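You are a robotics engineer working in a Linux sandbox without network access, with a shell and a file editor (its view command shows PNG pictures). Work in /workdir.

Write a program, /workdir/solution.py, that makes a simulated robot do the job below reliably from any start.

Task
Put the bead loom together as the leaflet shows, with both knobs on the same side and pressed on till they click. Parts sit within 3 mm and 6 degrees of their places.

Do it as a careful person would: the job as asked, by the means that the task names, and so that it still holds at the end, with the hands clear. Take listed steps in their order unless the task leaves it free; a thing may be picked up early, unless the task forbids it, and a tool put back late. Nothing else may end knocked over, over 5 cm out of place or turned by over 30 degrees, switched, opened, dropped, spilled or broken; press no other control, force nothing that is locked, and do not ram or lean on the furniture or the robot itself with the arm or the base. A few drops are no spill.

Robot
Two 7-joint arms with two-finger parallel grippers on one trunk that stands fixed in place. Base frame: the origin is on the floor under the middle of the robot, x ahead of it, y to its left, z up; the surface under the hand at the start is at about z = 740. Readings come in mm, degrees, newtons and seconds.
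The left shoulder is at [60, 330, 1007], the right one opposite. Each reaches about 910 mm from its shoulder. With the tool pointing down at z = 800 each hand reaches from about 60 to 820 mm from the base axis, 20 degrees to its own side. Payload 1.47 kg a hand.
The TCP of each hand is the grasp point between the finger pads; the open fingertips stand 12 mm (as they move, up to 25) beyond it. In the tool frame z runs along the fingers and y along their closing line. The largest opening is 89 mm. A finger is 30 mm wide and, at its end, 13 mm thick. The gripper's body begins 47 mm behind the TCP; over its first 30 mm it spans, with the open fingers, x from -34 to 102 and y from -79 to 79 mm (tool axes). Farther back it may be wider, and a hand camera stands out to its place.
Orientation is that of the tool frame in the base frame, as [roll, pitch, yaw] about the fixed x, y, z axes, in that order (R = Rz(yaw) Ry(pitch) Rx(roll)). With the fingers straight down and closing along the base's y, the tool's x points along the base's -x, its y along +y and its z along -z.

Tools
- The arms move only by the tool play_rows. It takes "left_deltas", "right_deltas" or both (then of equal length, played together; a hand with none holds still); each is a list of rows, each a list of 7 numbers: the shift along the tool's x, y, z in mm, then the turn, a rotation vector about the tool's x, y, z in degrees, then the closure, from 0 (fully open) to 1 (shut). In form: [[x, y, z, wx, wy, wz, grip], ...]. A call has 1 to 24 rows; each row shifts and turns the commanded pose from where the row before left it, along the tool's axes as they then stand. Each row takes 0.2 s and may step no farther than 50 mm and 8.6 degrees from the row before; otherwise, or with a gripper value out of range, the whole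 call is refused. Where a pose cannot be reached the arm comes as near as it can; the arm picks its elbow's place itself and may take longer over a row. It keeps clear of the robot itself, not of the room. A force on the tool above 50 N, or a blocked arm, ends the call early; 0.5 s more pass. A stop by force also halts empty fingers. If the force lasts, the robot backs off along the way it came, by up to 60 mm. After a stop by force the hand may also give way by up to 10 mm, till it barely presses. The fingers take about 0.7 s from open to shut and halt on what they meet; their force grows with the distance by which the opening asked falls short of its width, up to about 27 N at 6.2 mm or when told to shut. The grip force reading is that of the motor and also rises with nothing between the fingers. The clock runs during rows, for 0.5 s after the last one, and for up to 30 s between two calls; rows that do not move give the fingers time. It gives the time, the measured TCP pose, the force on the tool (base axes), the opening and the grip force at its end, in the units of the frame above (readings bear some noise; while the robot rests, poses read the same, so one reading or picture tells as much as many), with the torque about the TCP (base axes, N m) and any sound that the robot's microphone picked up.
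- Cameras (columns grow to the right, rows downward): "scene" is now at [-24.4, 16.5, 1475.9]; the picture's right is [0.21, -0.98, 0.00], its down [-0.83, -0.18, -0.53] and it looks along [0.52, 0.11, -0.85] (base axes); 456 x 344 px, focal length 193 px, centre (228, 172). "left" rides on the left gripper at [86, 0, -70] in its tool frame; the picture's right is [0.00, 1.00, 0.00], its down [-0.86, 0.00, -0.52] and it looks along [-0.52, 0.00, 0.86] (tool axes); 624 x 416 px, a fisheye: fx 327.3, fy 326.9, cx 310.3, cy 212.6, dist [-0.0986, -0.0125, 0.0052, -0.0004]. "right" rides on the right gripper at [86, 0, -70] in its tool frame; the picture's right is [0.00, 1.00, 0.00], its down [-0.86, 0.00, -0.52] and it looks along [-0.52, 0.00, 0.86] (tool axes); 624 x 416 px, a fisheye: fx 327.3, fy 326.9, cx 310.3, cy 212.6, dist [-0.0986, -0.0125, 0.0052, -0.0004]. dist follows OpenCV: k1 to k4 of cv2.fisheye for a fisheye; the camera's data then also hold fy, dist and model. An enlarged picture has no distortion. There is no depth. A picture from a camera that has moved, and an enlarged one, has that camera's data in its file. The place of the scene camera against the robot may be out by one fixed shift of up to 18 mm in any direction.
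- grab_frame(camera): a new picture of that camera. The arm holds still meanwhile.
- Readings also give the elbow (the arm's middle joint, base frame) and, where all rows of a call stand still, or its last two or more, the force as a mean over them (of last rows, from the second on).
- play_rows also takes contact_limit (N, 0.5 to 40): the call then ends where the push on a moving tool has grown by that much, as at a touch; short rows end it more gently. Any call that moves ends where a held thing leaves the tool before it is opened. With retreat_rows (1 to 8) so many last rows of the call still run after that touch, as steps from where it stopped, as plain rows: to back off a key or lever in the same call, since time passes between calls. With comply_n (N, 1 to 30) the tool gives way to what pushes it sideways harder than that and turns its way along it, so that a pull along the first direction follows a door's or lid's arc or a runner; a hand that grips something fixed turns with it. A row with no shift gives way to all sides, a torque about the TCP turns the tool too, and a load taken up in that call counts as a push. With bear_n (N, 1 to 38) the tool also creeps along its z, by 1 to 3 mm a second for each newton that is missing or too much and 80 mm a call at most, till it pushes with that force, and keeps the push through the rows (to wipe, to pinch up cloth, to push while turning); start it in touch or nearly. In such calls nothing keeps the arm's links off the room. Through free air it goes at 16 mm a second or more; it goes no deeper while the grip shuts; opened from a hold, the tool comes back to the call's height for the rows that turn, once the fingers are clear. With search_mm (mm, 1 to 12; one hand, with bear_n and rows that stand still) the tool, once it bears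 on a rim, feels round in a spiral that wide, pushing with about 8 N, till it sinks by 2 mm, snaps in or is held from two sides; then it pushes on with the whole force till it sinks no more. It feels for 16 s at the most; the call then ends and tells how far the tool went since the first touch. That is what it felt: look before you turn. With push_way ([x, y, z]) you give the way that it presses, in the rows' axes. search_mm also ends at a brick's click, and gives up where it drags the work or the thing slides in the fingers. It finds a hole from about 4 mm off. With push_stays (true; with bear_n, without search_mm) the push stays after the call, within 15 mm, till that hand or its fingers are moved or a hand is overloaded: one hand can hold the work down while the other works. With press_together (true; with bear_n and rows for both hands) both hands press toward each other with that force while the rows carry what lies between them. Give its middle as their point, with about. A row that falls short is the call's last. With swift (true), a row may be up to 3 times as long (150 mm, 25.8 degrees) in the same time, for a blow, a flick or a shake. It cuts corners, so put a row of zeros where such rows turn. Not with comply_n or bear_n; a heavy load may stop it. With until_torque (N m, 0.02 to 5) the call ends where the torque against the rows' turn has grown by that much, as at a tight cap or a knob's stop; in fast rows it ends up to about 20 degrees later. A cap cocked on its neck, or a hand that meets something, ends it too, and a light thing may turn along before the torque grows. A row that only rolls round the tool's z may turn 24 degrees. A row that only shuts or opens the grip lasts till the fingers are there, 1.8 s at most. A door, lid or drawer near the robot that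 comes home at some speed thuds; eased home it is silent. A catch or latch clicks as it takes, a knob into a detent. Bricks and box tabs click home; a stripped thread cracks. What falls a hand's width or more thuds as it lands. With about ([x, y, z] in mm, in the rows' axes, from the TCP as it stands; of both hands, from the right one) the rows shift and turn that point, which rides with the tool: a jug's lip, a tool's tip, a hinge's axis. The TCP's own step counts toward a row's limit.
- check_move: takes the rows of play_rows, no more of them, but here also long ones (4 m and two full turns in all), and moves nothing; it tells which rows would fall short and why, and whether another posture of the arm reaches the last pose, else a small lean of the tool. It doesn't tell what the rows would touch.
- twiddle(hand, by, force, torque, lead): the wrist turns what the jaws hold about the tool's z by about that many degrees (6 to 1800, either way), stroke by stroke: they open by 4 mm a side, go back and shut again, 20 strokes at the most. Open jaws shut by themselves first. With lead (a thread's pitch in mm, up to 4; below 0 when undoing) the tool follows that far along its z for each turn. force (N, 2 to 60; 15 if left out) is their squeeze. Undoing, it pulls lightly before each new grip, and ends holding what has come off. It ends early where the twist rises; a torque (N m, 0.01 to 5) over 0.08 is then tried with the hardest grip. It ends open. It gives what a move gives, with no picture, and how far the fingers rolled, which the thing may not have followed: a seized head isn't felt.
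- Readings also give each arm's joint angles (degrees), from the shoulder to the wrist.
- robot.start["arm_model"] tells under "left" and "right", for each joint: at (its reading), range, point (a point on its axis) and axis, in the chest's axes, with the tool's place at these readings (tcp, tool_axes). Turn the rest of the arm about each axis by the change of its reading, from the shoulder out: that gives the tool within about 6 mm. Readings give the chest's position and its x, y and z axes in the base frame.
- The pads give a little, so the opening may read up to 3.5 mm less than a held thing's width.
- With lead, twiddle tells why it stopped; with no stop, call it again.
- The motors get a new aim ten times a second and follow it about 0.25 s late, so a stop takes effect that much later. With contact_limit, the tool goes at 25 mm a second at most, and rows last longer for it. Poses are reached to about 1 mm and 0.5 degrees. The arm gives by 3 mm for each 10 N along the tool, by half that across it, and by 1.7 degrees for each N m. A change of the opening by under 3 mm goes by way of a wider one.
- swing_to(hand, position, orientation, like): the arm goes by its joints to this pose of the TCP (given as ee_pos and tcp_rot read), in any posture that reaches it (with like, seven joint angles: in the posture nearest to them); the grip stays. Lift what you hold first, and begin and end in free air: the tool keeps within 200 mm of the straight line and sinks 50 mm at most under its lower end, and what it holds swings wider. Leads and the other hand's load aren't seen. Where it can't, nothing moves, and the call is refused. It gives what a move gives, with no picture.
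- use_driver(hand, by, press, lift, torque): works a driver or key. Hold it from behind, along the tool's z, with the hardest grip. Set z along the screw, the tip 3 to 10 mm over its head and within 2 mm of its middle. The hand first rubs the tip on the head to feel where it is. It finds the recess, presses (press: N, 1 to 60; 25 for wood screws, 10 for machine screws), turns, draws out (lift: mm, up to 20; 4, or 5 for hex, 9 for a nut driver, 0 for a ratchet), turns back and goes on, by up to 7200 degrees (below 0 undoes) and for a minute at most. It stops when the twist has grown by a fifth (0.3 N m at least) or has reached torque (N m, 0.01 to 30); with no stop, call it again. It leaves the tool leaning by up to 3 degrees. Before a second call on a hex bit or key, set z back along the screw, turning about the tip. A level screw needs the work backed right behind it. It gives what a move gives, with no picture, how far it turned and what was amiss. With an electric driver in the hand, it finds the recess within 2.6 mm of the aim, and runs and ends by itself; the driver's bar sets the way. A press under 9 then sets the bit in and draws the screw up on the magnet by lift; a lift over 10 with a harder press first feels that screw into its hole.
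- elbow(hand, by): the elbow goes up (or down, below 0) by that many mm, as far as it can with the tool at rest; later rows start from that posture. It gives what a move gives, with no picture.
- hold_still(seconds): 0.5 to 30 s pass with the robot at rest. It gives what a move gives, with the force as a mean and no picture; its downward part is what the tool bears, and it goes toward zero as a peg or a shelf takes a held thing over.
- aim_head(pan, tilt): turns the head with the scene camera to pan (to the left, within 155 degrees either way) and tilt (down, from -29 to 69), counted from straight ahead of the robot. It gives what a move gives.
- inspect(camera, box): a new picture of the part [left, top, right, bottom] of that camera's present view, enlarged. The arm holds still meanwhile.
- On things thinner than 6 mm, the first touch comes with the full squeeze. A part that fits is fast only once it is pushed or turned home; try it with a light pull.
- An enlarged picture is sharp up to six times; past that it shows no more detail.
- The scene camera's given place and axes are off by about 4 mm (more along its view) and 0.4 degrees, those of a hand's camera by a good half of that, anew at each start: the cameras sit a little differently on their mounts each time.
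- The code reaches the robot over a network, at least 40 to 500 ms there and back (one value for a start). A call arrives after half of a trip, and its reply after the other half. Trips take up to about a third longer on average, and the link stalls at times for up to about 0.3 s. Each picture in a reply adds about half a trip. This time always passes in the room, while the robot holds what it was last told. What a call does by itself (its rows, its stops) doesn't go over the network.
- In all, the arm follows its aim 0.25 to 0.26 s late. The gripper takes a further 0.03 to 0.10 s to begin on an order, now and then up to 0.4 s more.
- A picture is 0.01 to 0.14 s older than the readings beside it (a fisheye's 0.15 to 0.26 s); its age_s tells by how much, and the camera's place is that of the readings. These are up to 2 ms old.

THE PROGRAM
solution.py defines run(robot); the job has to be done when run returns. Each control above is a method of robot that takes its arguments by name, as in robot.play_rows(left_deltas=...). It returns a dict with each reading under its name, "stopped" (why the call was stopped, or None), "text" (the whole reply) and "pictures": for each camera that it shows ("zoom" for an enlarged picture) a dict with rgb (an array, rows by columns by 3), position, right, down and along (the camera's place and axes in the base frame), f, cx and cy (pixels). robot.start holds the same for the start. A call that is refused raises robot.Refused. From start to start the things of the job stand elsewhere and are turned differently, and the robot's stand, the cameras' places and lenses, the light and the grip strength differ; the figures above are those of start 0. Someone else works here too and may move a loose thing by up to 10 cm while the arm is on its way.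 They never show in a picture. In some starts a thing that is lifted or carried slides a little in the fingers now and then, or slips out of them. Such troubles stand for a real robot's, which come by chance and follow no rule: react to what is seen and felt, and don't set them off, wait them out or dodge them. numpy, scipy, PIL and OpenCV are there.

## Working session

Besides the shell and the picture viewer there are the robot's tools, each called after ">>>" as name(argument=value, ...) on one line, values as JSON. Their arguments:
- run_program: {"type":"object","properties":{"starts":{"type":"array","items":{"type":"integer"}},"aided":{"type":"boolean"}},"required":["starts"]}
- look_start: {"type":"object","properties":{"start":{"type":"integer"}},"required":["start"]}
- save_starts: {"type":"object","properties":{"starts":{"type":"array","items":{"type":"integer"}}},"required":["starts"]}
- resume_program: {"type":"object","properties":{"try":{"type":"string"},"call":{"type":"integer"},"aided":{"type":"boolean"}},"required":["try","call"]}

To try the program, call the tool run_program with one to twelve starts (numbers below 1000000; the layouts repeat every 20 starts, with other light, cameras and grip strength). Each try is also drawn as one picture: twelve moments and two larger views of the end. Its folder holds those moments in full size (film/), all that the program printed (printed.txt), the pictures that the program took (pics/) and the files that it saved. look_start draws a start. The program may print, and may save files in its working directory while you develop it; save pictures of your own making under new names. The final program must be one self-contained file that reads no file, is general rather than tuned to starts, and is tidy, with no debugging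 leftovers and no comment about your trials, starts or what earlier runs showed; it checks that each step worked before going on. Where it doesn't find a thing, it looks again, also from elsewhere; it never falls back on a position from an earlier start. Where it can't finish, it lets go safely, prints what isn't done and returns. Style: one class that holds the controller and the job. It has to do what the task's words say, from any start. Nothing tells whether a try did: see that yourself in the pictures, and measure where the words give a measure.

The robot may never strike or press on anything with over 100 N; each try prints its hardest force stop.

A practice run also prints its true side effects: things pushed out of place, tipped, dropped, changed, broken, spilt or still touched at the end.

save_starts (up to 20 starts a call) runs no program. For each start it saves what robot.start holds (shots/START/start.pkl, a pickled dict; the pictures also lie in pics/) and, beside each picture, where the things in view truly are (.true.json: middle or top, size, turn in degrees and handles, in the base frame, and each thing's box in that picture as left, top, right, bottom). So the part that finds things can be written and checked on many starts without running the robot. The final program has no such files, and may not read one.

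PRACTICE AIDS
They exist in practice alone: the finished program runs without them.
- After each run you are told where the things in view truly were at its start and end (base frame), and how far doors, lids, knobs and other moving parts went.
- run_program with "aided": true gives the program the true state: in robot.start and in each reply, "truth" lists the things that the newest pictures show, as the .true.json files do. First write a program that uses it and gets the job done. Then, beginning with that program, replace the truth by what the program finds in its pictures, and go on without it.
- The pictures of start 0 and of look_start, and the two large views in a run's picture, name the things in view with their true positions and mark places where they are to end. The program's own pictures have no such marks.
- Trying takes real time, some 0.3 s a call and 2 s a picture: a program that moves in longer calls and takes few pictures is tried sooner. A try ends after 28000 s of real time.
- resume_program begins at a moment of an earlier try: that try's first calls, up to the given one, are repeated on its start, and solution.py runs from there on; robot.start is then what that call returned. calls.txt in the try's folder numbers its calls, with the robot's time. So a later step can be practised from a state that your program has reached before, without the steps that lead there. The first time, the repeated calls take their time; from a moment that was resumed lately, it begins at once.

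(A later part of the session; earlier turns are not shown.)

```bash
cd /workdir; cat src/e_look.py src/f_plan.py
```

```text
    # Looking

    def shoot(self, hand, *things):
        """A view by a hand's camera: the whole of it, or enlarged to some things."""
        if things:
            wide = self.wide[hand]
            points = np.vstack([moved(thing.pose, thing.form.points) for thing in things])
            size = np.array(wide.rgb.shape[1::-1])
            pixels = np.clip(project(wide, points, self.tool(hand) @ LENS @ turn(z=90)), 0, size)
            half = np.clip(np.ptp(pixels, axis=0).max() / 2 + 25, 70, size.min() / 2)
            middle = np.clip((pixels.min(0) + pixels.max(0)) / 2, half, size - half)
            box = np.r_[middle - half, middle + half].astype(int).tolist()
            view = view_of(self.robot.inspect(camera=hand, box=box)["pictures"]["zoom"])
        else:
            view = view_of(self.robot.grab_frame(camera=hand)["pictures"][hand])
        if hand not in self.tint:
            self.tint[hand] = np.median(chroma(view.rgb[60:260, 180:440]), axis=(0, 1))
        view.hand, view.lens, view.given = hand, self.tool(hand) @ LENS, view.camera
        view.labels = colour_labels(view.rgb, self.tint[hand])
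        view.blockers = [item for side in SIGN for item in gripper(self.tool(side), self.width(side))]
        self.remount([view])
        return view

    def remount(self, views):
        for view in views:
            view.camera = view.lens @ self.mount[view.hand] @ inv(view.lens) @ view.given

    def look_at(self, hand, point, away, yaw, tilt=-31.0):
        """Points a camera at a point from some mm away, tilted from straight down, with about the given yaw."""
        yaws = yaw + np.arange(-180, 180, 20)
        tools = np.array([shift(*point) @ turn(z=angle) @ DOWN @ turn(y=tilt) @ shift(z=-away) @ inv(LENS)
                          for angle in yaws])
        obstacles = self.surroundings(hand)
        costs = strain(hand, tools) + np.abs(yaws - yaw) / 40
        free = [tools[index] for index in np.argsort(costs)
                if costs[index] < 7 and self.clearance(self.load(hand, tools[index]), obstacles) > 25]
        return any(self.travel(hand, tool) for tool in free[:3])

    def look_round(self, point, away, *things):
        """Views of a point from three sides, taken by free hands, the nearer one first."""
        views = []
        for hand in sorted(SIGN, key=lambda hand: -SIGN[hand] * (point[1] - 20)):
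            if len(views) < 3 and not self.held[hand]:
                self.park(OTHER[hand])
                self.set_opening(hand, WIDEST)
                for yaw, tilt in ((80, -40), (180, 0), (270, -35)):
                    if self.look_at(hand, point, away, yaw * SIGN[hand], tilt):
                        views.append(self.shoot(hand, *things))
        return views

    def overview(self, stations):
        """Whole views from high above some stations on the left half of the table, and likewise on the right."""
        views = []
        for hand, side in SIGN.items():
            if not self.held[hand]:
                self.set_opening(hand, WIDEST)
                for x, y, yaw in stations:
                    if self.look_at(hand, (x, y * side, self.table), 430, yaw * side, 0):
                        views.append(self.shoot(hand))
            self.park(hand)
        return views

    # Knowing where things are

    def all_of(self, kind):
        return [thing for thing in self.things if thing.kind == kind]

    def others_than(self, *things):
        return [(other.form, other.pose) for other in self.things if all(other is not thing for thing in things)]

    def missing(self):
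        return [kind for kind, count in COUNTS.items() for _ in range(count - len(self.all_of(kind)))]

    def add(self, kind, pose):
        thing = SimpleNamespace(kind=kind, form=FORMS[kind], pose=pose, slot=None)
        self.things.append(thing)
        return thing

    def forget(self, thing):
        """Strikes a thing that is not where it was off the list, so that it is looked for again."""
        self.things = [other for other in self.things if other is not thing]
        self.trouble_spot = np.r_[moved(thing.pose, thing.form.middle)[:2], self.table + 10]
        if thing.slot:
            thing.slot.part = None

    def relocate(self, thing, pose):
        if thing is self.board:
            for part in self.things:
                if part.slot:
                    part.pose = pose @ inv(thing.pose) @ part.pose
        if hand := self.holder(thing):
            thing.in_tool = inv(self.tool(hand)) @ pose
        thing.pose = pose

    def measure(self, thing, views, play=RESTING, twins=False):
        """Fits a thing near its pose, takes the fit over if the pictures bear it out, and tells whether they do."""
        form, others = thing.form, self.others_than(thing)
        best = best_fit(views, form, thing.pose, play, others, twins)
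        for x, y in ((6, 0), (-6, 0), (0, 6), (0, -6)):
            if best.share < form.sure + 0.2:
                again = best_fit(views, form, shift(x, y) @ thing.pose, play, others, twins, (4, 2, 1, 0.6))
                best = again if again.share > best.share + 0.06 else best
        if best.share > form.sure:
            self.relocate(thing, best.pose)
        return best.share > form.sure

    def measure_loom(self, views):
        """Measures the board, if possible as one body with the sides that stand in it."""
        loom = [self.board] + [side for side in self.all_of("side") if side.slot]
        if len(loom) > 1:
            one = fit(views, [(thing.form, thing.pose) for thing in loom], RESTING, self.others_than(*loom))
            if one.share > 0.65:
                self.relocate(self.board, one.pose)
                return True
        return self.measure(self.board, views)

    def find(self, kind, views, spots, askew=False):
        """The likeliest pose in the views of a thing of a kind that is not yet known, or None."""
        form = FORMS[kind]
        known = [(other.form, other.pose) for other in self.things if not (kind == "board" and other.slot)]
        hiding = [shape for shape in known if kind != "roller" or shape[0] is not FORMS["stand"]]
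        images = [evidence(view, form, hiding) for view in views]
        noise = np.array((3 + form.radius / 8,) * 2 + (0, 0, 0, 14))
        stances = [(stance, height, RESTING) for stance, height in form.stances[:2 if askew else 1] for _ in range(3)]
        stances += [(stance, height, FREE) for stance, _ in form.stances for height in (4, 14, 30, 50)] * askew
        found = []
        for stance, height, play in stances:
            if any(one.stance is stance and one.height == height and one.share > 0.6 for one in found):
                continue
            lying = shift(z=self.table + height - lowest(form, stance)) @ stance
            poses = guesses(views, images, form, lying, spots, self.random)
            if not len(poses):
                continue
            pose, score = search(views, images, form, poses, np.eye(3), noise, self.random)
            for reach in (2.5, 0.7) * (play is FREE):
                wild = np.array([4, 4, 6, 12, 12, 8])
                poses = scattered(form, np.tile(pose, (800, 1, 1)), np.eye(3), reach * wild, self.random)
                pose, score = search(views, images, form, np.vstack([poses, [pose]]), np.eye(3), wild, self.random)
            one = best_fit(views, form, pose, play, known, True, (5, 3, 1.5, 1))
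            rests = lowest(form, one.pose) > self.table - 3 and gap([(form, one.pose)], known) < 4
            if score > 0.2 and (play is RESTING or rests):
                one.stance, one.height = stance, height
                one.merit = score + one.share - 0.08 * (play is FREE) - 0.08 * (stance is not UPRIGHT)
                found.append(one)
        return max(found, key=lambda one: one.merit, default=None)

    def survey(self):
        """Looks the table over, from further stations if need be, till the things of the job are known."""
        views = []
        for stations in STATIONS:
            views += self.overview(stations)
            self.spots = table_top(views, self.table)
            for kind in self.missing():
                found = kind != "stand" and self.find(kind, views, self.spots)
                if found and found.share >= min(FORMS[kind].sure, 0.3):
                    self.add(kind, found.pose)
            if set(self.missing()) <= {"cup", "stand"}:
                break
        return views

    def add_stands(self):
        """The sides stand in a rest and the rollers lie in a cradle, each midway between its two parts."""
        for kind in ("side", "roller"):
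            poses = [part.pose for part in self.all_of(kind)]
            if len(poses) == 2 and norm(poses[0][:3, 3] - poses[1][:3, 3]) < 75:
                x, y, _ = (poses[0][:3, 3] + poses[1][:3, 3]) / 2
                self.add("stand", shift(x, y, self.table) @ turn(z=bearing(poses[0][:, 0])))

    def review(self, views):
        """Forgets the things in whose place the views show the bare table."""
        for thing in list(self.things):
            if thing.kind != "leaflet" and not thing.slot and not self.holder(thing):
                core = moved(thing.pose, thing.form.core)
                labels = np.array([lookup(view.labels, project(view, core)) for view in views])
                if (labels == 0).sum() > max(0.6 * has_colour(labels, thing.form).sum(), len(core) / 2):
                    self.forget(thing)

    def seek(self):
        """Looks for what is missing: first round the spot of the last trouble, then over the whole table."""
        views = []
        for stations in [None] * (self.trouble_spot is not None) + STATIONS:
            views += self.overview(stations) if stations else self.look_round(self.trouble_spot, 330)
            table_top(views, self.table)
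            self.review(views)
            for kind in self.missing():
                if rough := self.find(kind, views, self.spots, kind in PARTS):
                    self.examine(kind, rough.pose)
            if not set(self.missing()) & {"board", *PARTS}:
                break
        self.trouble_spot = None

    def examine(self, kind, pose):
        """Takes a close look at what seems to be a missing thing, and adds the thing if it is one."""
        thing = self.add(kind, pose)
        if kind not in PARTS and kind != "board":
            return
        middle = moved(pose, thing.form.middle)
        try:
            views = self.look_round(middle, 170 + thing.form.radius / 2, thing)
        finally:
            self.things.pop()
        found = views and self.find(kind, views, self.spots[norm(self.spots - middle[:2]) < thing.form.radius + 30],
                                    kind in PARTS)
        if found and kind == "board":
            ends = [found.pose, found.pose @ turn(z=180)]
            self.relocate(self.board, max(ends, key=lambda end: end[:, 0] @ self.board.pose[:, 0]))
            if self.measure_loom(views):
                self.things.append(self.board)
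        elif found and found.share > thing.form.sure - 0.1:
            self.add(kind, found.pose)

    def calibrate(self):
        """Views the board from several sides to learn how the cameras sit on their mounts and how high the table is."""
        views, board = [], self.board
        for hand, side in SIGN.items():
            for yaw, tilt in ((70, -45), (160, 15), (250, -45), (290, 0)):
                if self.look_at(hand, moved(board.pose, board.form.middle), 250, yaw * side, tilt):
                    views.append(self.shoot(hand, board))
            self.park(hand)
        step, start = np.zeros(18), board.pose
        for reach in (8, 5, 3, 2, 1, 0.6, 0.6):
            matches = matches_of(views, [(board.form, board.pose)], self.others_than(board), reach)
            rows = [np.hstack([effects(match, start)]
                              + [-effects(match, match.view.lens) * (match.view.hand == hand) for hand in SIGN])
                    for match in matches]
            step = adjusted(step, (10, 10, 2, 0.05, 0.05, 10) + (3, 3, 3, 0.3, 0.3, 0.3) * 2, rows, matches)
            board.pose = start @ motion(step[:6])
            self.mount = {"left": motion(step[6:12]), "right": motion(step[12:])}
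            self.remount(views)
        rise, self.table = board.pose[2, 3] - self.table, board.pose[2, 3]
        for thing in self.things:
            if thing is not board:
                thing.pose = shift(z=rise) @ thing.pose
        return self.measure(board, views)

    # Planning

    def effort(self, hand, tools):
        """The strain of tool poses, raised near those where this hand has failed before."""
        costs = strain(hand, tools)
        for failed, tool in self.shunned:
            if failed == hand:
                alike = (tools[..., :3, :3] * tool[:3, :3]).sum((-1, -2)) > 2.7
                costs = costs + 2.5 * (alike & (norm(tools[..., :3, 3] - tool[:3, 3]) < 80))
        return costs

    def stage(self, form, grips, pose, obstacles, margin=2.5):
        """The tool poses at which a part in a pose could be held, for each grip and symmetry, with their costs."""
        tools = (pose @ form.symmetries)[None] @ grips.tools[:, None]
        costs = np.full((2,) + tools.shape[:2], np.inf)
        near = [shape for shape in obstacles if gap([shape], [(form, pose)]) < 30]
        for width in set(grips.widths):
            corners = corners_of(width + SLACK, width)
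            free = ((tools[..., 2, :3] @ corners.T).min(-1) + tools[..., 2, 3] > self.table + 1.2)
            free &= (grips.widths == width)[:, None] & (tools[..., 2, 2] < 0.1)
            for (other, place), x, y in product(near, (-12, 12), (-1, 1)):
                tips = tools[free][:, :3] @ (x, y * (width + SLACK + 13) / 2, fingertip(width + SLACK), 1)
                free[free] = distance(other, place, tips, 5.0) > margin
            costs[:, free] = [self.effort(hand, tools[free]) for hand in SIGN]
        return SimpleNamespace(tools=tools, costs=costs, obstacles=obstacles, margin=margin,
                               checked=np.zeros(tools.shape[:2], bool))

    def crowding(self, tool, width, stage):
        """The cost of how near things the opened gripper comes on its way in; infinite if it would touch."""
        least = 10.0
        for back in (0, 18, 40):
            least = gap(gripper(tool @ shift(z=-back), width + SLACK), stage.obstacles, least)
            if least < stage.margin:
                return np.inf
        return (5 - least) / 10

    def plans(self, form, grips, stages, handicaps=(0, 0), limit=14.0):
        """Yields ways to hold a part through all stages, the cheapest first. Collisions are checked as needed."""
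        base = grips.costs + np.array(handicaps, float)[:, None]
        totals, suits, grip = base + sum(stage.costs.min(2) for stage in stages), {}, 0
        while True:
            totals[:, grip] = base[:, grip] + sum(stage.costs[:, grip].min(1) for stage in stages)
            arm, grip = np.unravel_index(totals.argmin(), totals.shape)
            if totals[arm, grip] > limit or any(stage.checked.sum() > 900 for stage in stages):
                return
            if grip not in suits:
                opened = gripper(grips.tools[grip], grips.widths[grip] + SLACK)
                suits[grip] = len(grips.tools) == 1 or gap(opened, [(form, UPRIGHT)], 4.0) > 3
                base[:, grip] += 0 if suits[grip] else np.inf
                continue
            chosen = [(stage, stage.costs[arm, grip].argmin()) for stage in stages]
            unchecked = [(stage, index) for stage, index in chosen if not stage.checked[grip, index]]
            for stage, index in unchecked[:1]:
                stage.checked[grip, index] = True
                stage.costs[:, grip, index] += self.crowding(stage.tools[grip, index], grips.widths[grip], stage)
            if not unchecked:
                yield SimpleNamespace(cost=totals[arm, grip], hand=list(SIGN)[arm], width=grips.widths[grip],
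                                      grip=grips.tools[grip], rest=None, meeting=None,
                                      tools=[stage.tools[grip, index] for stage, index in chosen])
                base[arm, grip] = np.inf

    def only(self, hand):
        return np.array([0 if side == hand else np.inf for side in SIGN])

    def slot_pose(self, slot):
        return (self.slot_pose(slot.host) if slot.host else self.board.pose) @ slot.local

    def slot_stage(self, part, slot, grips):
        """The stage at which a part is set into a slot. For a knob the other hand has to steady the loom nearby."""
        stage = self.stage(part.form, grips, self.slot_pose(slot), self.obstacles(part), 1.5)
        if slot.host:
            roller = self.slot_pose(slot.host)
            tower = shift(*(self.board.pose - roller)[:2, 3] * 0.37) @ roller @ shift(-38, 0, 8)
            holds = np.array([tower @ turn(x=lean) @ turn(z=yaw) @ DOWN for lean in (-30, 0, 30) for yaw in (90, -90)])
            for costs, hand in zip(stage.costs, SIGN):
                usable = costs < 10
                pairs = self.effort(OTHER[hand], holds) + jostle(hand, stage.tools[usable][:, None], holds)
                costs[usable] += pairs.min(1)
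                costs[~usable] = np.inf
        return stage

    def source(self, part):
        """The grips open to a part, the stages that they must pass first, and the hands' handicaps."""
        if hand := self.holder(part):
            grips = SimpleNamespace(tools=inv(part.in_tool)[None], widths=np.array([part.width]), costs=np.zeros(1))
            return grips, [], self.only(hand)
        return part.form.grips, [self.stage(part.form, part.form.grips, part.pose, self.obstacles(part))], np.zeros(2)

    def direct_plan(self, part, slot):
        grips, stages, handicaps = self.source(part)
        return next(self.plans(part.form, grips, stages + [self.slot_stage(part, slot, grips)], handicaps), None)

    def open_spots(self, part, count):
        """Some spots on the bare table, well within its rim and within reach, with room for a part and the fingers."""
        rim = cv2.convexHull(np.float32(self.spots))
        spots = self.random.permutation(self.spots[norm((self.spots - (400, 0)) / (190, 480)) < 1])[:300]
        spots = np.array([(x, y, self.table + 3) for x, y in spots if cv2.pointPolygonTest(rim, (x, y), True) > 70])
        room = np.min([norm(spots[:, None, :2] - moved(pose, form.points[::3])[:, :2]).min(1)
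                       for form, pose in self.obstacles(part)], axis=0)
        costs = norm(spots - part.pose[:3, 3]) / 10 - np.minimum(room, part.form.radius + 70)
        return spots[np.argsort(costs)[:3 * count:3]] - (0, 0, 3)

    def table_plan(self, part, slot):
        """A plan to set a part down where and how it can be taken up anew for its slot."""
        form, (grips, stages, handicaps) = part.form, self.source(part)
        home, obstacles = self.slot_stage(part, slot, form.grips), self.obstacles(part)
        before = grips.costs + handicaps[:, None] + sum(stage.costs.min(2) for stage in stages)
        options = []
        for spot, (stance, _) in product(self.open_spots(part, 14), form.stances):
            pose = shift(*spot) @ turn(z=self.random.uniform(0, 360)) @ shift(z=-lowest(form, stance)) @ stance
            down, up = (self.stage(form, some, pose, obstacles) for some in (grips, form.grips))
            cost = (before + down.costs.min(2)).min() + (form.grips.costs + up.costs.min(2) + home.costs.min(2)).min()
            options.append((cost, pose, down, up))
        plans = []
        for _, pose, down, up in sorted(options, key=lambda option: option[0])[:5]:
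            first = next(self.plans(form, grips, stages + [down], handicaps), None)
            if first and (second := next(self.plans(form, form.grips, [up, home]), None)):
                first.cost, first.rest = first.cost + second.cost, pose
                plans.append(first)
        return min(plans, key=lambda plan: plan.cost, default=None)

    def meeting(self, part, giver, grip, other_grip, width):
        """A pose of a part in the air at which both hands can hold it, and its cost."""
        spots = self.open_spots(part, 30)
        poses = np.tile(UPRIGHT, (8000, 1, 1))
        poses[:, :3, :3] = Rotation.random(len(poses), self.random).as_matrix()
        poses[:, :3, 3] = self.random.choice(spots, len(poses)) + (0, 0, 90)
        costs = (self.effort(giver, poses @ grip) + self.effort(OTHER[giver], poses @ other_grip)
                 + jostle(giver, poses @ grip, poses @ other_grip))
        pose = poses[costs.argmin()]
        while self.clearance([(part.form, pose)] + gripper(pose @ grip, WIDEST) + gripper(pose @ other_grip, width + SLACK)
                             + gripper(pose @ other_grip @ shift(z=-60), WIDEST), self.obstacles(part)) < 25:
            pose = shift(z=15) @ pose
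        return pose, costs.min()

    def hand_plan(self, part, slot):
        """A plan to pass a part to the other hand, which can then take it to its slot."""
        form, (grips, stages, handicaps) = part.form, self.source(part)
        home, tools = self.slot_stage(part, slot, form.grips), form.symmetries[None] @ form.grips.tools[:, None]
        plans = []
        for giver in SIGN:
            for first in islice(self.plans(form, grips, stages, handicaps + self.only(giver)), 0, 24, 6):
                costs = np.interp(tools[..., :3, 2] @ first.grip[:3, 2], (-1, -0.4, 0.3, 0.9), (3, 0, 0, 6))
                busy = [item for back in (0, 40) for item in gripper(first.grip @ shift(z=-back), first.width + SLACK)]
                air = SimpleNamespace(tools=tools, costs=np.array([costs, costs]), obstacles=busy, margin=4.0,
                                      checked=np.zeros(costs.shape, bool))
                if second := next(self.plans(form, form.grips, [air, home], self.only(OTHER[giver])), None):
                    first.meeting, cost = self.meeting(part, giver, first.grip, second.tools[0], second.width)
                    first.cost, first.second = first.cost + second.cost + cost, second
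                    plans.append(first)
        return min(plans, key=lambda plan: plan.cost, default=None)

    def best_plan(self, part, slot):
        """The direct plan if it is an easy one, else the easiest of all, counting a second grip as an effort."""
        plans = [self.direct_plan(part, slot)]
        if not plans[0] or plans[0].cost > 9:
            plans.append(self.table_plan(part, slot))
            if part.form.radius > 45:
                plans.append(self.hand_plan(part, slot))
        return min(filter(None, plans), key=lambda plan: plan.cost + 5 * (plan is not plans[0]), default=None)

    def pairing(self, slots):
        """The loose parts in the order that suits some slots of one kind best, and the cost of that."""
        parts = [part for part in self.all_of(slots[0].kind) if not part.slot]
        plans = [[self.direct_plan(part, slot) for slot in slots] for part in parts]
        costs = [[plan.cost if plan else 16 for plan in row] for row in plans]
        orders = [(sum(costs[index][place] * (1.2 - 0.2 * place) for place, index in enumerate(order)), order)
                  for order in permutations(range(len(parts)), min(len(parts), len(slots)))]
        cost, order = min(orders)
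        return [parts[index] for index in order], cost
```

```bash
cd /workdir; cat src/g_job.py
```

```text
    # Handling

    def withdraw(self, hand):
        """Lets go and draws the fingers out backwards."""
        self.held[hand] = None
        if self.asked[hand] == 0:
            self.set_opening(hand, min(self.width(hand) + SLACK, WIDEST))
        self.glide(hand, self.standoff(hand, self.aim[hand]), 9.0)

    def approach(self, hand, part, tool):
        standoff = self.standoff(hand, tool)
        if not self.travel(hand, standoff, [tool]):
            self.shunned.append((hand, tool))
            raise RuntimeError(f"there is no way to the {part.kind}")

    def sight(self, hand, part, leeway):
        """Measures a part that a hand is about to grip, and tells how far it is from where it was thought to be."""
        before, giver = part.pose, self.holder(part)
        views = [self.shoot(side, part) for side in (hand, giver) if side]
        if not self.measure(part, views, FREE if giver else RESTING, part.kind == "roller") and not giver:
            self.forget(part)
            raise RuntimeError(f"the {part.kind} is not where it was")
        change = step_of(inv(before) @ part.pose)
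        if norm(change[:3]) > leeway or norm(change[3:]) > 12:
            raise RuntimeError(f"the {part.kind} lies otherwise than it seemed")

    def grasp(self, hand, part, tool, width):
        """Closes a hand on a part, looking before and after it lowers the fingers round it. Gives the true grip."""
        grip = inv(part.pose) @ tool
        self.set_opening(hand, width + SLACK)
        self.approach(hand, part, tool)
        self.sight(hand, part, 9)
        self.glide(hand, part.pose @ grip @ shift(z=-38))
        if self.glide(hand, part.pose @ grip, 3.0, contact_limit=5):
            self.shunned.append((hand, tool))
            raise RuntimeError(f"the fingers met something at the {part.kind}")
        self.sight(hand, part, 4)
        self.swing(hand, part.pose @ grip)
        self.set_opening(hand, 0)
        if abs(self.width(hand) - width + 0.7) > 3:
            self.shunned.append((hand, tool))
            raise RuntimeError(f"the fingers did not close squarely on the {part.kind}")
        x, _, z, _, pitch, _ = step_of(inv(part.pose @ grip) @ self.tool(hand))
        return grip @ motion((x, 0, z, 0, pitch, 0))

    def take(self, hand, part, tool, width):
        grip, giver = self.grasp(hand, part, tool, width), self.holder(part)
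        if giver:
            self.withdraw(giver)
        part.in_tool = part.gripped = inv(grip)
        part.width, self.held[hand] = width, part

    def lift(self, hand):
        part, rise = self.held[hand], 12.0
        while rise < 60 and self.clearance([(part.form, shift(z=rise) @ part.pose)], self.obstacles()) < 10:
            rise += 6
        self.glide(hand, shift(z=rise) @ self.aim[hand], 6.0)
        self.check_hold(hand)

    def holds(self, hand):
        return self.width(hand) > self.held[hand].width - 4

    def check_hold(self, hand, *others):
        """Measures how the held part lies in the fingers, where it may have slid. Gives the view."""
        part, tool = self.held[hand], self.tool(hand)
        if not self.holds(hand):
            raise RuntimeError(f"the {part.kind} slipped out")
        view = self.shoot(hand, part, *others)
        form, frame, known = part.form, tool @ shift(z=12) @ turn(y=-45), self.others_than(part)
        best = fit([view], [(form, tool @ part.gripped)], (0.4, 0.2, 0.08, 0.1, 0.1, 0.1), known, (2, 1, 0.6), frame)
        slid = fit([view], [(form, part.pose)], (3, 0.3, 1, 0.3, 4, 0.3), known, frame=frame)
        if max(best.share, slid.share) < 0.7:
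            noise, axes = np.array([5, 0.3, 8, 0.5, 20, 0.5]), tool[:3, :3]
            poses = scattered(form, np.tile(part.pose, (600, 1, 1)), axes, 1.5 * noise, self.random)
            pose, _ = search([view], [evidence(view, form, [])], form, poses, axes, noise, self.random)
            far = fit([view], [(form, pose)], (6, 1, 6, 1, 10, 1), known, frame=frame)
            slid = far if far.share > slid.share else slid
        if slid.share > max(best.share + 0.15, 0.35):
            best, part.gripped = slid, inv(tool) @ slid.pose
        if best.share > 0.35:
            self.relocate(part, best.pose)
        return view

    def carry(self, hand, goal, then=()):
        self.park(OTHER[hand])
        if not self.travel(hand, goal, then):
            self.shunned.append((hand, goal))
            raise RuntimeError(f"there is no way to carry the {self.held[hand].kind}")

    def lay_down(self, hand, plan):
        """Sets the held part on the table."""
        part, tool = self.held[hand], plan.tools[-1]
        pose = tool @ part.in_tool
        self.carry(hand, shift(z=20) @ tool, [tool])
        self.check_hold(hand)
        self.glide(hand, shift(z=-2) @ pose @ inv(part.in_tool), 2.0, contact_limit=3)
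        self.withdraw(hand)
        part.pose = pose

    def put_away(self, hand):
        """Sets the held part down on the bare table just as it is held."""
        part = self.held[hand]
        self.park(OTHER[hand])
        for spot in self.open_spots(part, 6):
            rise = self.table + 20 - min(lowest(*shape) for shape in self.load(hand, self.tool(hand)))
            if self.travel(hand, shift(*(spot - part.pose[:3, 3])[:2], rise) @ self.tool(hand)):
                break
        self.glide(hand, shift(z=self.table - lowest(part.form, part.pose)) @ self.aim[hand], 4.0, contact_limit=4)
        self.withdraw(hand)
        self.forget(part)

    def hand_over(self, hand, plan):
        part = self.held[hand]
        self.carry(hand, plan.meeting @ plan.grip)
        self.check_hold(hand)
        self.take(OTHER[hand], part, part.pose @ plan.second.tools[0], plan.second.width)
        self.check_hold(OTHER[hand])

    def seating(self, hand, slot):
        """Which of its symmetries the held part is best set into a slot with."""
        part = self.held[hand]
        if not (plan := self.direct_plan(part, slot)):
            raise RuntimeError(f"the {part.kind} cannot be set in as it is held")
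        return inv(self.slot_pose(slot)) @ plan.tools[0] @ part.in_tool

    def tool_over(self, hand, slot, symmetry, offset):
        """The tool's pose with the held part off its home by a motion in the slot's frame."""
        return self.slot_pose(slot) @ offset @ symmetry @ inv(self.held[hand].in_tool)

    def height_over(self, hand, slot):
        return (inv(self.slot_pose(slot)) @ self.held[hand].pose)[2, 3]

    def back_out(self, hand, slot):
        rise = slot.depth + 10 - self.height_over(hand, slot)
        self.glide(hand, shift(*rise * self.slot_pose(slot)[:3, 2]) @ self.aim[hand], 4.0)

    def locate_board(self, views):
        if not self.measure_loom(views):
            self.forget(self.board)
            raise RuntimeError("the board is not where it was")

    def place(self, hand, slot):
        """Carries the held part to its slot and sets it in, trying again a little aside where it does not go."""
        part, symmetry = self.held[hand], self.seating(hand, slot)
        hover, home = (self.tool_over(hand, slot, symmetry, shift(z=height)) for height in (slot.depth + 14, 0))
        self.carry(hand, hover, [home])
        if slot.host:
            self.check_hold(hand)
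            self.steady(OTHER[hand], slot, self.load(hand, hover) + gripper(home, part.width + SLACK))
        for (x, y), end in zip(((0, 0), (0, 0), (1.2, 0), (-1.2, 0), (0, 1.2), (0, -1.2)), (1, -1) * 3):
            if slot.host:
                self.check_hold(hand)
            else:
                self.locate_board([self.check_hold(hand, self.board)])
            home = self.tool_over(hand, slot, symmetry, UPRIGHT)
            if norm(step_of(inv(self.aim[hand]) @ home)[3:]) > 6:
                raise RuntimeError(f"the {part.kind} turned in the fingers")
            way = [self.tool_over(hand, slot, symmetry, shift(x, y) @ offset) for offset in way_in(slot, end)]
            self.glide(hand, way[0], 5.0)
            self.swing(hand, way[1])
            caught = self.play(hand, self.spaced(hand, way[2:], 1.5, 1.5), contact_limit=6)
            if not caught and (self.press if slot.host else self.insert)(hand, slot):
                return self.let_go(hand, slot)
            if self.holds(hand):
                self.back_out(hand, slot)
                self.glide(hand, self.tool_over(hand, slot, symmetry, shift(z=slot.depth + 12)))
        self.shunned.append((hand, home))
        raise RuntimeError(f"the {part.kind} does not go in")

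    def towards_home(self, hand, slot, height):
        """The hand's aim moved along a slot's axis till the held part is at a height."""
        return shift(*(height - self.height_over(hand, slot)) * self.slot_pose(slot)[:3, 2]) @ self.aim[hand]

    def insert(self, hand, slot):
        """Lowers the held part gently into its slot, wiggling it where it catches, and tells whether it got home."""
        for _ in range(4):
            before = self.height_over(hand, slot)
            self.glide(hand, self.towards_home(hand, slot, -2), 1.5, contact_limit=3)
            if self.height_over(hand, slot) < 1.5 or not self.holds(hand):
                break
            self.wiggle(hand, slot, 3)
            if self.height_over(hand, slot) > before - 3:
                break
        return self.holds(hand) and self.height_over(hand, slot) < 1.5

    def wiggle(self, hand, slot, force):
        """Moves the held part round in a small spiral while it bears lightly on its slot."""
        axes, start = self.slot_pose(slot)[:3, :3], self.aim[hand]
        angles = np.arange(1, 24) * 1.1
        spiral = np.linspace(0.7, 2.2, 23)[:, None] * np.c_[np.cos(angles), np.sin(angles), 0 * angles]
        self.play(hand, [shift(*axes @ point) @ start for point in spiral] + [start], bear_n=force,
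                  push_way=(-axes[:, 2] @ start[:3, :3]).tolist())
        self.aim[hand] = self.tool(hand)

    def press(self, hand, slot):
        """Pushes the held knob on to its pin till it clicks, and tells whether it did."""
        way, self.clicked = self.slot_pose(slot)[:3, 2], False
        self.glide(hand, self.towards_home(hand, slot, 1), 1.5, contact_limit=5)
        for _ in range(20):
            push = np.array(self.reading[hand + "_wrist_force"]) @ way
            if self.clicked or push > 12 or self.height_over(hand, slot) < -8 or not self.holds(hand):
                break
            self.play(hand, [shift(*-1.2 * way) @ self.aim[hand]])
        if not self.clicked and self.holds(hand):
            self.wiggle(hand, slot, 10)
        return self.clicked

    def steady(self, hand, slot, busy):
        """Grips the side that a roller will be pushed against, near that roller, so that the loom stays put."""
        pin = self.slot_pose(slot.host) @ shift(-38)
        side = min(self.all_of("side"), key=lambda side: norm(side.pose[:3, 3] - pin[:3, 3]))
        stage = self.stage(side.form, side.form.grips, side.pose, self.obstacles(side) + busy)
        stage.costs += norm(stage.tools[..., :3, 3] - pin[:3, 3]) / 40
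        stage.costs += jostle(hand, stage.tools, self.tool(OTHER[hand]))
        if not (plan := next(self.plans(side.form, side.form.grips, [stage], self.only(hand)), None)):
            self.shunned.append((OTHER[hand], self.tool(OTHER[hand])))
            raise RuntimeError("the loom cannot be steadied")
        self.grasp(hand, side, plan.tools[0], plan.width)
        self.locate_board([self.shoot(hand, self.board)])

    def let_go(self, hand, slot):
        """Leaves the held part in its slot and looks whether it stays there."""
        part = self.held[hand]
        self.withdraw(hand)
        self.fill(slot, part)
        slot.clicked = self.clicked
        if slot.host:
            self.withdraw(OTHER[hand])
            self.park(OTHER[hand])
        views = [self.shoot(hand, part, self.board)]
        self.in_doubt = not (self.measure_loom(views) and self.seated(slot, views) > 0.5 and self.open_slots())

    def fill(self, slot, part):
        part.slot, slot.part, part.pose = slot, part, self.slot_pose(slot)

    def seated(self, slot, views):
        """The share of edges that bear out a part in a slot; 0 if one that stands out of it fits better."""
        home, raised = (fit(views, [(FORMS[slot.kind], self.slot_pose(slot) @ shift(z=height))], SNUG,
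                            self.others_than(slot.part), (1.5, 1, 0.6)) for height in (0, 7))
        return home.share * (home.share > raised.share - 0.15) if home.count > 25 else 0.55

    def check_loom(self):
        """Looks at the loom from several sides and notes which parts are in their places. A knob must have clicked."""
        if not self.all_of("board"):
            self.seek()
        views = self.look_round(moved(self.board.pose, np.array([0, 0, 30])), 280, self.board)
        self.locate_board(views)
        for slot in self.slots:
            if slot.part and self.seated(slot, views) < 0.45:
                print(f"a {slot.kind} is not in its place")
                self.forget(slot.part)
            elif not slot.part and slot.kind in self.missing() and (slot.clicked or not slot.host):
                if self.seated(slot, views) > 0.62:
                    self.fill(slot, self.add(slot.kind, UPRIGHT))
        self.in_doubt = False

    # The job

    def add_slots(self, kind, depth, poses, hosts=(None, None)):
        slots = [SimpleNamespace(kind=kind, depth=depth, local=pose, host=host, part=None, clicked=False)
                 for pose, host in zip(poses, hosts)]
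        self.slots += slots
        return slots

    def lay_out(self):
        """Lists the parts' places on the board in the leaflet's order, and the knobs' on their rollers."""
        self.add_slots("pot", 10, [shift(z=4)])
        self.add_slots("side", 9.5, [shift(0, 38 * way, 14) for way in (1, -1)])
        rollers = self.add_slots("roller", 22, [shift(119.5 * way, 0, 50.8) @ turn(z=90) for way in (1, -1)])
        self.add_slots("knob", 13, [shift(46) @ turn(y=90)] * 2, rollers)
        self.add_slots("comb", 20, [shift(90.3 * way, 0, 58) @ turn(z=90) for way in (1, -1)])

    def choose_knob_side(self):
        """Turns the rollers' places so that the long pins point to the side where the knobs go on more easily."""
        costs = []
        for _ in range(2):
            costs.append(sum(self.pairing([slot for slot in self.slots if slot.kind == kind])[1] * weight
                             for kind, weight in (("knob", 1), ("roller", 0.5))))
            self.reverse_rollers()
        if costs[1] < costs[0]:
            self.reverse_rollers()

    def reverse_rollers(self):
        for slot in self.slots:
            if slot.kind == "roller":
                slot.local = slot.local @ turn(z=180)

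    def open_slots(self):
        return [slot for slot in self.slots if not slot.part]

    def advance(self, slot):
        """Takes the next step towards filling a slot."""
        if set(self.missing()) & {"board", slot.kind}:
            self.seek()
        if held := [hand for hand, part in self.held.items() if part and part.kind != slot.kind]:
            return self.put_away(held[0])
        part = next(filter(None, self.held.values()), None) or self.choose_part(slot)
        if not (plan := self.best_plan(part, slot)):
            self.shunned = self.shunned[1:]
            raise RuntimeError(f"there is no way to bring the {part.kind} to its place")
        if not self.holder(part):
            self.park(OTHER[plan.hand])
            if self.is_twisted(plan.hand):
                self.park(plan.hand)
            self.take(plan.hand, part, plan.tools[0], plan.width)
            if norm(part.pose[:3, 3] - self.slot_pose(slot)[:3, 3]) < slot.depth:
                self.back_out(plan.hand, slot)
            self.lift(plan.hand)
        elif plan.rest is not None:
            self.lay_down(plan.hand, plan)
        elif plan.meeting is not None:
            self.hand_over(plan.hand, plan)
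        else:
            self.place(plan.hand, slot)

    def choose_part(self, slot):
        """The loose part that suits a slot best."""
        if all(part.slot for part in self.all_of(slot.kind)):
            self.in_doubt = True
            raise RuntimeError(f"no loose {slot.kind} is to be seen")
        if slot.kind == "roller" and not any(roller.slot for roller in self.all_of("roller")):
            self.choose_knob_side()
        return self.pairing([other for other in self.open_slots() if other.kind == slot.kind])[0][0]

    def recover(self):
        """After a setback: notes what has slipped out, and draws the empty hands clear."""
        loom = [(slot.part.form, slot.part.pose) for slot in self.slots if slot.part]
        for hand, part in self.held.items():
            shapes = self.load(hand, self.tool(hand))
            self.in_doubt |= gap(shapes, loom + [(self.board.form, self.board.pose)]) < 20
            if part and not self.holds(hand):
                self.forget(part)
                self.held[hand] = None
            if not self.held[hand] and self.clearance(shapes, self.surroundings(hand)) < 25:
                self.withdraw(hand)

    def assemble(self):
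        """Fills the slots in their order and looks the loom over, for as long as that leads somewhere."""
        fewest, steps = len(self.slots), 0
        while (self.open_slots() or self.in_doubt) and steps < 20:
            try:
                self.check_loom() if self.in_doubt else self.advance(self.open_slots()[0])
            except (RuntimeError, self.robot.Refused) as trouble:
                print(trouble)
                self.recover()
            steps += 1
            if len(self.open_slots()) < fewest:
                fewest, steps = len(self.open_slots()), 0

    def prepare(self):
        """Finds the things of the job and measures them."""
        for hand in SIGN:
            self.glide(hand, shift(z=max(self.table + 330 - self.aim[hand][2, 3], 1)) @ self.aim[hand], 30.0)
        views = self.survey()
        if not self.all_of("board"):
            raise RuntimeError("the board is not to be seen")
        self.board = self.all_of("board")[0]
        self.add_stands()
        if not (self.calibrate() or self.calibrate()):
            raise RuntimeError("the board cannot be measured")
        self.remount(views)
        for thing in self.things:
            if thing.kind in PARTS:
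                self.measure(thing, views, twins=True)

    def clear_hands(self):
        for hand in SIGN:
            try:
                if self.held[hand]:
                    self.put_away(hand)
                self.park(hand)
            except (RuntimeError, self.robot.Refused) as trouble:
                print(trouble)

    def build(self):
        self.lay_out()
        try:
            self.prepare()
            self.assemble()
        except (RuntimeError, self.robot.Refused) as trouble:
            print(trouble)
        self.clear_hands()
        if self.open_slots():
            print("Not done: still to be put in are", ", ".join(slot.kind for slot in self.open_slots()))
        else:
            print("All parts are in" + (", but the last look at them failed" if self.in_doubt else ""))


def run(robot):
    LoomBuilder(robot).build()
```

```bash
cd /workdir; cat dev/dbg.py dev/tv.sh dev/sv.py dev/offl.py dev/offp.py dev/ed.py; ls runs; nproc
```

```text
import pickle as _pk, time as _tm, traceback as _tb, functools as _ft, copy as _cp
_KIND={'loom board':'board','loom side':'side','warp roller':'roller','warp comb':'comb','sealed bead pot':'pot','roller knob':'knob','roller cradle':'stand','side rest':'stand','loom leaflet':'leaflet'}
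_CAP=[750]
_T=open('trace.txt','w'); _depth=[0]; _B=[None]; _calls=[0]; _truth={}; _views=[]
np.set_printoptions(precision=1,suppress=True,linewidth=200)
def tr(*a):
    if _tm.process_time()>500 and _CAP[0]>0:
        _CAP[0]=0; raise KeyboardInterrupt('cpu')
    b=_B[0]
    print('%3d %6.1f %5.0f '%(_calls[0],b.reading['clock'] if b else 0,_tm.process_time())+'  '*_depth[0]+' '.join(str(x) for x in a),file=_T,flush=True)
def fp(p):
    if isinstance(p,np.ndarray) and p.shape==(4,4):
        return '<%.1f %.1f %.1f|%.1f %.1f %.1f>'%(*p[:3,3],*Rotation.from_matrix(p[:3,:3]).as_euler('xyz',degrees=True))
    if isinstance(p,SimpleNamespace):
        if hasattr(p,'local'): return 'slot:'+p.kind+fp(p.local)
        if hasattr(p,'kind'): return p.kind+fp(p.pose)
        if hasattr(p,'share'): return 'fit(%.2f,%d)'%(p.share,p.count)+fp(p.pose)
        if hasattr(p,'cost'): return 'plan(%s,%.1f,w%d,grip%s,%s)'%(p.hand,p.cost,p.width,fp(p.grip),' '.join(fp(t) for t in p.tools))
        if hasattr(p,'rgb'): return 'view#%d'%getattr(p,'num',-1)
        return 'ns'
    if isinstance(p,(list,tuple)): return '['+','.join(fp(x) for x in p[:4])+('..' if len(p)>4 else '')+']'
    if isinstance(p,(float,np.floating)): return '%.2f'%p
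    if isinstance(p,np.ndarray) and p.size>9: return 'arr%s'%(p.shape,)
    return str(p)
def _kn(r):
    T=r.get('truth') or []; o=[]
    for k in T:
        for q in T:
            if k['name']=='roller knob' and q['name']=='warp roller' and k['centre'][2]>780 and norm(np.subtract(k['centre'],q['centre']))<70: o.append('kr%.1f'%norm(np.subtract(k['centre'],q['centre'])))
    return ' '.join(o+[str(t['centre'][:2]) for t in T if o and t['name']=='loom board'])
class Spy:
    def __init__(s,r): s._r=r; s.start=r.start; s.Refused=r.Refused
    def __getattr__(s,n):
        f=getattr(s._r,n)
        def g(**k):
            _calls[0]+=1
            if _tm.process_time()>450 or _calls[0]-(CK[0] if CK else 0)>_CAP[0]: raise KeyboardInterrupt('cap')
            try: r=f(**k)
            except s._r.Refused as e:
                tr('REFUSED',n,str(e)[:200]); raise
            if r.get('truth'): _truth['now']=r['truth']
            t=r['text']
            if 'heard' in t: tr('HEARD',n,[l for l in t.splitlines() if 'heard' in l])
            if n=='check_move':
                if 'fall short' in t: tr('check:',t[:260].replace('\n',' '))
            elif n in('play_rows','swing_to','hold_still'):
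                for h in SIGN:
                    if h+'_deltas' in k or k.get('hand')==h:
                        tr('.',n[:5],h,len(k.get(h+'_deltas',[])),' '.join(a[:4]+str(b) for a,b in k.items() if a[-6:]!='deltas' and a not in('hand','position','orientation','like','push_way')),np.array(r[h+'_ee_pos']),np.array(r[h+'_tcp_rot']),'F',np.array(r[h+'_wrist_force']),'w',r[h+'_grip_width'],'q',np.round(r[h+'_joint angles']).astype(int).tolist(),('STOP '+str(r['stopped'])[11:75]) if r['stopped'] else '','T',np.round(np.array(r[h+"_ft_torque"])*100).astype(int).tolist(), _kn(r) if k.get(h+'_deltas') and len(k[h+'_deltas'])==1 else '')
            return r
        return g
def terr(th):
    c=moved(th.pose,th.form.middle); ts=[t for t in _truth.get('now',[]) if _KIND.get(t['name'])==th.kind]
    if not ts: return ''
    t=min(ts,key=lambda t:norm(np.array(t.get('centre') or t.get('middle'))-c))
    return 'err%s yaw %s/%.1f tilt %s'%(c-np.array(t.get('centre') or t.get('middle')),t['yaw'],bearing(th.pose[:,0]),t['tilt'])
def _wrap(name,quiet=False):
    f=getattr(LoomBuilder,name,None)
    if not f: return
    def g(self,*a,**k):
        if not quiet: tr('>',name,*[fp(x) for x in a],*['%s=%s'%(x,fp(y)) for x,y in k.items()])
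        _depth[0]+=1
        try: r=f(self,*a,**k)
        except Exception as e:
            _depth[0]-=1; tr('!',name,e); raise
        _depth[0]-=1
        if name=='shoot':
            r.num=len(_views); _views.append(0)
            _pk.dump(dict(view={x:(np.uint8(np.clip(y,0,255)) if x=='rgb' else y) for x,y in vars(r).items() if x!='blockers'},tools={h:(self.tool(h),self.width(h)) for h in SIGN},things=[(t.kind,t.pose,bool(t.slot)) for t in self.things],truth=_truth.get('now'),call=_calls[0]),open('v%03d.pkl'%r.num,'wb'))
        extra=''
        if name=='measure': extra=fp(a[0])+terr(a[0])
        if name=='measure_loom': extra=fp(self.board)+terr(self.board)
        if name=='seated': extra=a[0].kind
        if name=='check_hold' and self.held[a[0]]: extra=fp(self.held[a[0]].in_tool)+terr(self.held[a[0]])
        if name=='find' and r: extra=a[0]+terr(SimpleNamespace(kind=a[0],form=FORMS[a[0]],pose=r.pose))
        if name=='calibrate': extra=str([step_of(m).round(2).tolist() for m in self.mount.values()])+' table %.2f'%self.table
        if r is not None or extra: tr('<',name,fp(r),extra)
        return r
    setattr(LoomBuilder,name,g)
for _n in 'travel park look_at measure find survey calibrate withdraw grasp check_hold place insert steady advance recover choose_knob_side pairing hand_over lay_down examine measure_loom put_away press wiggle seek check_loom forget'.split(): _wrap(_n)
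for _n in 'shoot direct_plan table_plan hand_plan seated'.split(): _wrap(_n,True)
_fit=fit
def fit(*a,**k):
    r=_fit(*a,**k); tr('fit',fp(r)); return r
import warnings as _w, io as _io, base64 as _b64
_w.simplefilter('ignore')
class _P(_pk.Pickler):
    def persistent_id(s,o):
        if isinstance(o,SimpleNamespace):
            for k,f in FORMS.items():
                if o is f: return k
class _U(_pk.Unpickler):
    def persistent_load(s,k): return FORMS[k]
_fill=LoomBuilder.advance
def _f(self,slot):
    for v in self.wide.values(): v.rgb=np.zeros(v.rgb.shape[:2]+(0,))
    _P(open('ck%03d.pkl'%_calls[0],'wb')).dump({k:v for k,v in vars(self).items() if k not in('robot','reading')})
    return _fill(self,slot)
LoomBuilder.advance=_f
CK=None; EXP=None
def run(robot):
    if CK:
        b=object.__new__(LoomBuilder); vars(b).update(_U(_io.BytesIO(_b64.b64decode(CK[1]))).load()); b.robot=Spy(robot); b.reading=robot.start; _calls[0]=CK[0]
        if 'left_ee_pos' not in b.reading: b.reading=b.robot.hold_still(seconds=0.5)
    else: b=LoomBuilder(Spy(robot))
    _B[0]=b
    if robot.start.get('truth'): _truth['now']=robot.start['truth']
    try: EXP(b) if EXP else b.assemble() if CK else b.build()
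    except BaseException:
        _tb.print_exc(file=_T); print(_tb.format_exc()[-600:])
    print('clock',b.reading['clock'],'cpu',round(_tm.process_time()),'calls',_calls[0])
    _T.flush()
#!/bin/bash
# tv.sh RUN FROM TO [pattern]
f=$(ls -d /workdir/runs/$1*|head -1)/trace.txt
awk -v a=$2 -v b=$3 '$1>=a && $1<=b' $f | sed 's/  */ /g; s/^ *\([0-9]*\) [0-9.]* [0-9]* /\1 /; s/play_ //; s/stopped in //; s/\[ /[/g; s/ \]/]/g; s/-0\.0\b/0/g; s/\.0\b//g' | if [ -z "$Q" ]; then sed 's/ q \[[^]]*\]//; s/ T \[[^]]*\]//'; else cat; fi | grep -e "${4:-.}" | cut -c1-${W:-200}
# sv.py COLS SCALE RUN:CALL[l|n] ...
exec(open('/workdir/dev/offl.py').read())
ims=[]
for a in sys.argv[3:]:
    r,c=a.split(':'); m=c[-1] if c[-1] in 'ln' else ''; v=vat(r,int(c.rstrip('ln')))
    ims.append(draw(v,[] if m else v.items,float(sys.argv[2]),m=='l'))
tile(ims,int(sys.argv[1]))
import pickle,glob,time,sys
for f in ('src/a_head.py','src/b_forms.py','src/c_vision.py','dev/truth.py'): exec(open('/workdir/'+f).read())
def mkview(l,tint=None):
    v=view_of(l['pic'])
    if tint is None:
        spots=np.array([(x,y,740.) for x in range(300,700,25) for y in range(-450,450,25)]); uv=project(v,spots); uv=uv[((uv>5)&(uv<(618,300))).all(1)]
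        tint=np.median(chroma(lookup(v.rgb,uv)),0)
    v.labels=colour_labels(v.rgb,tint); v.blockers=gripper(l['tool'],l['width']); v.tint=tint; return v
PAL=np.array([(200,200,160),(255,255,255),(150,200,230),(40,120,200),(0,220,220),(0,120,255),(0,0,255),(255,0,0),(0,160,0),(0,0,0)],np.uint8)
def draw(v,items,s=1,lab=False):
    im=PAL[v.labels] if lab else np.clip(v.rgb,0,255).astype(np.uint8)[...,::-1].copy()
    im=cv2.resize(im,None,fx=s,fy=s,interpolation=cv2.INTER_CUBIC)
    for f,T in items:
        E=visible_edges(v,f,T,[(g,U) for g,U in items if U is not T])
        for a in project(v,moved(T,E[:,0])): cv2.circle(im,tuple(np.round((a+.5)*s*16-8).astype(int)),10,(255,0,255),-1,cv2.LINE_AA,4)
    return im
def tile(ims,cols):
    h=max(i.shape[0] for i in ims); w=max(i.shape[1] for i in ims); W=np.zeros((h*-(-len(ims)//cols),w*cols,3),np.uint8)
    for k,i in enumerate(ims): W[k//cols*h:k//cols*h+i.shape[0],k%cols*w:k%cols*w+i.shape[1]]=i
    cv2.imwrite('/workdir/pics/z.png',W)
def load(run,n):
    d=pickle.load(open(glob.glob('/workdir/runs/'+run+'*')[0]+'/v%03d.pkl'%n,'rb')); v=SimpleNamespace(**d['view']); v.rgb=v.rgb.astype(np.float32)
    v.blockers=[i for t,w in d['tools'].values() for i in gripper(t,w)]; v.items=[(FORMS[k],p) for k,p,_ in d['things']]; v.things=d['things']; v.truth=d['truth']; v.tools=d['tools']; return v
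def vat(run,call):
    out=[]
    for l in open(glob.glob('/workdir/runs/'+run+'*')[0]+'/trace.txt'):
        if '< shoot' in l and int(l.split()[0])>=call: return load(run,int(l.split('#')[1].split()[0]))
import pickle,glob,time,io,sys
for f in 'a_head b_forms c_vision'.split(): exec(open('/workdir/src/'+f+'.py').read())
exec(''.join(open('/workdir/src/'+f+'.py').read() for f in 'd_motion e_look f_plan g_job'.split()))
class _U(pickle.Unpickler):
    def persistent_load(s,k): return FORMS[k]
def ck(path):
    b=object.__new__(LoomBuilder); vars(b).update(_U(open(path,'rb')).load()); return b
def sub(f,a,b):
    f='/workdir/src/'+f; s=open(f).read(); assert s.count(a)==1,(f,s.count(a),a); open(f,'w').write(s.replace(a,b))
def meth(f,name,new):
    """replace a method (or function) by new text"""
    import re
    f='/workdir/src/'+f; s=open(f).read()
    m=re.search(r'^( *)def '+name+r'\(.*?(?=\n+\1(?:def |# )|\n+(?:def |class |[A-Z]+ =)|\n*\Z)',s,re.S|re.M); assert m,name
    open(f,'w').write(s[:m.start()]+new.strip('\n')+s[m.end():])
002_start1
003_start17
004_start0
005_start0
006_start0
007_start0
008_start0
009_start0
010_start0
011_start1
012_start1
013_start0
013_start16
013_start19
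013_start2
013_start4
013_start7
014_start0
014_start1
014_start2
014_start3
014_start4
014_start5
014_start6
014_start7
014_start8
014_start9
015_start2
016_start2
017_start4
017_start7
018_start4
019_start4
020_start0
020_start16
020_start4
020_start7
021_start10
021_start11
021_start12
021_start13
2
```

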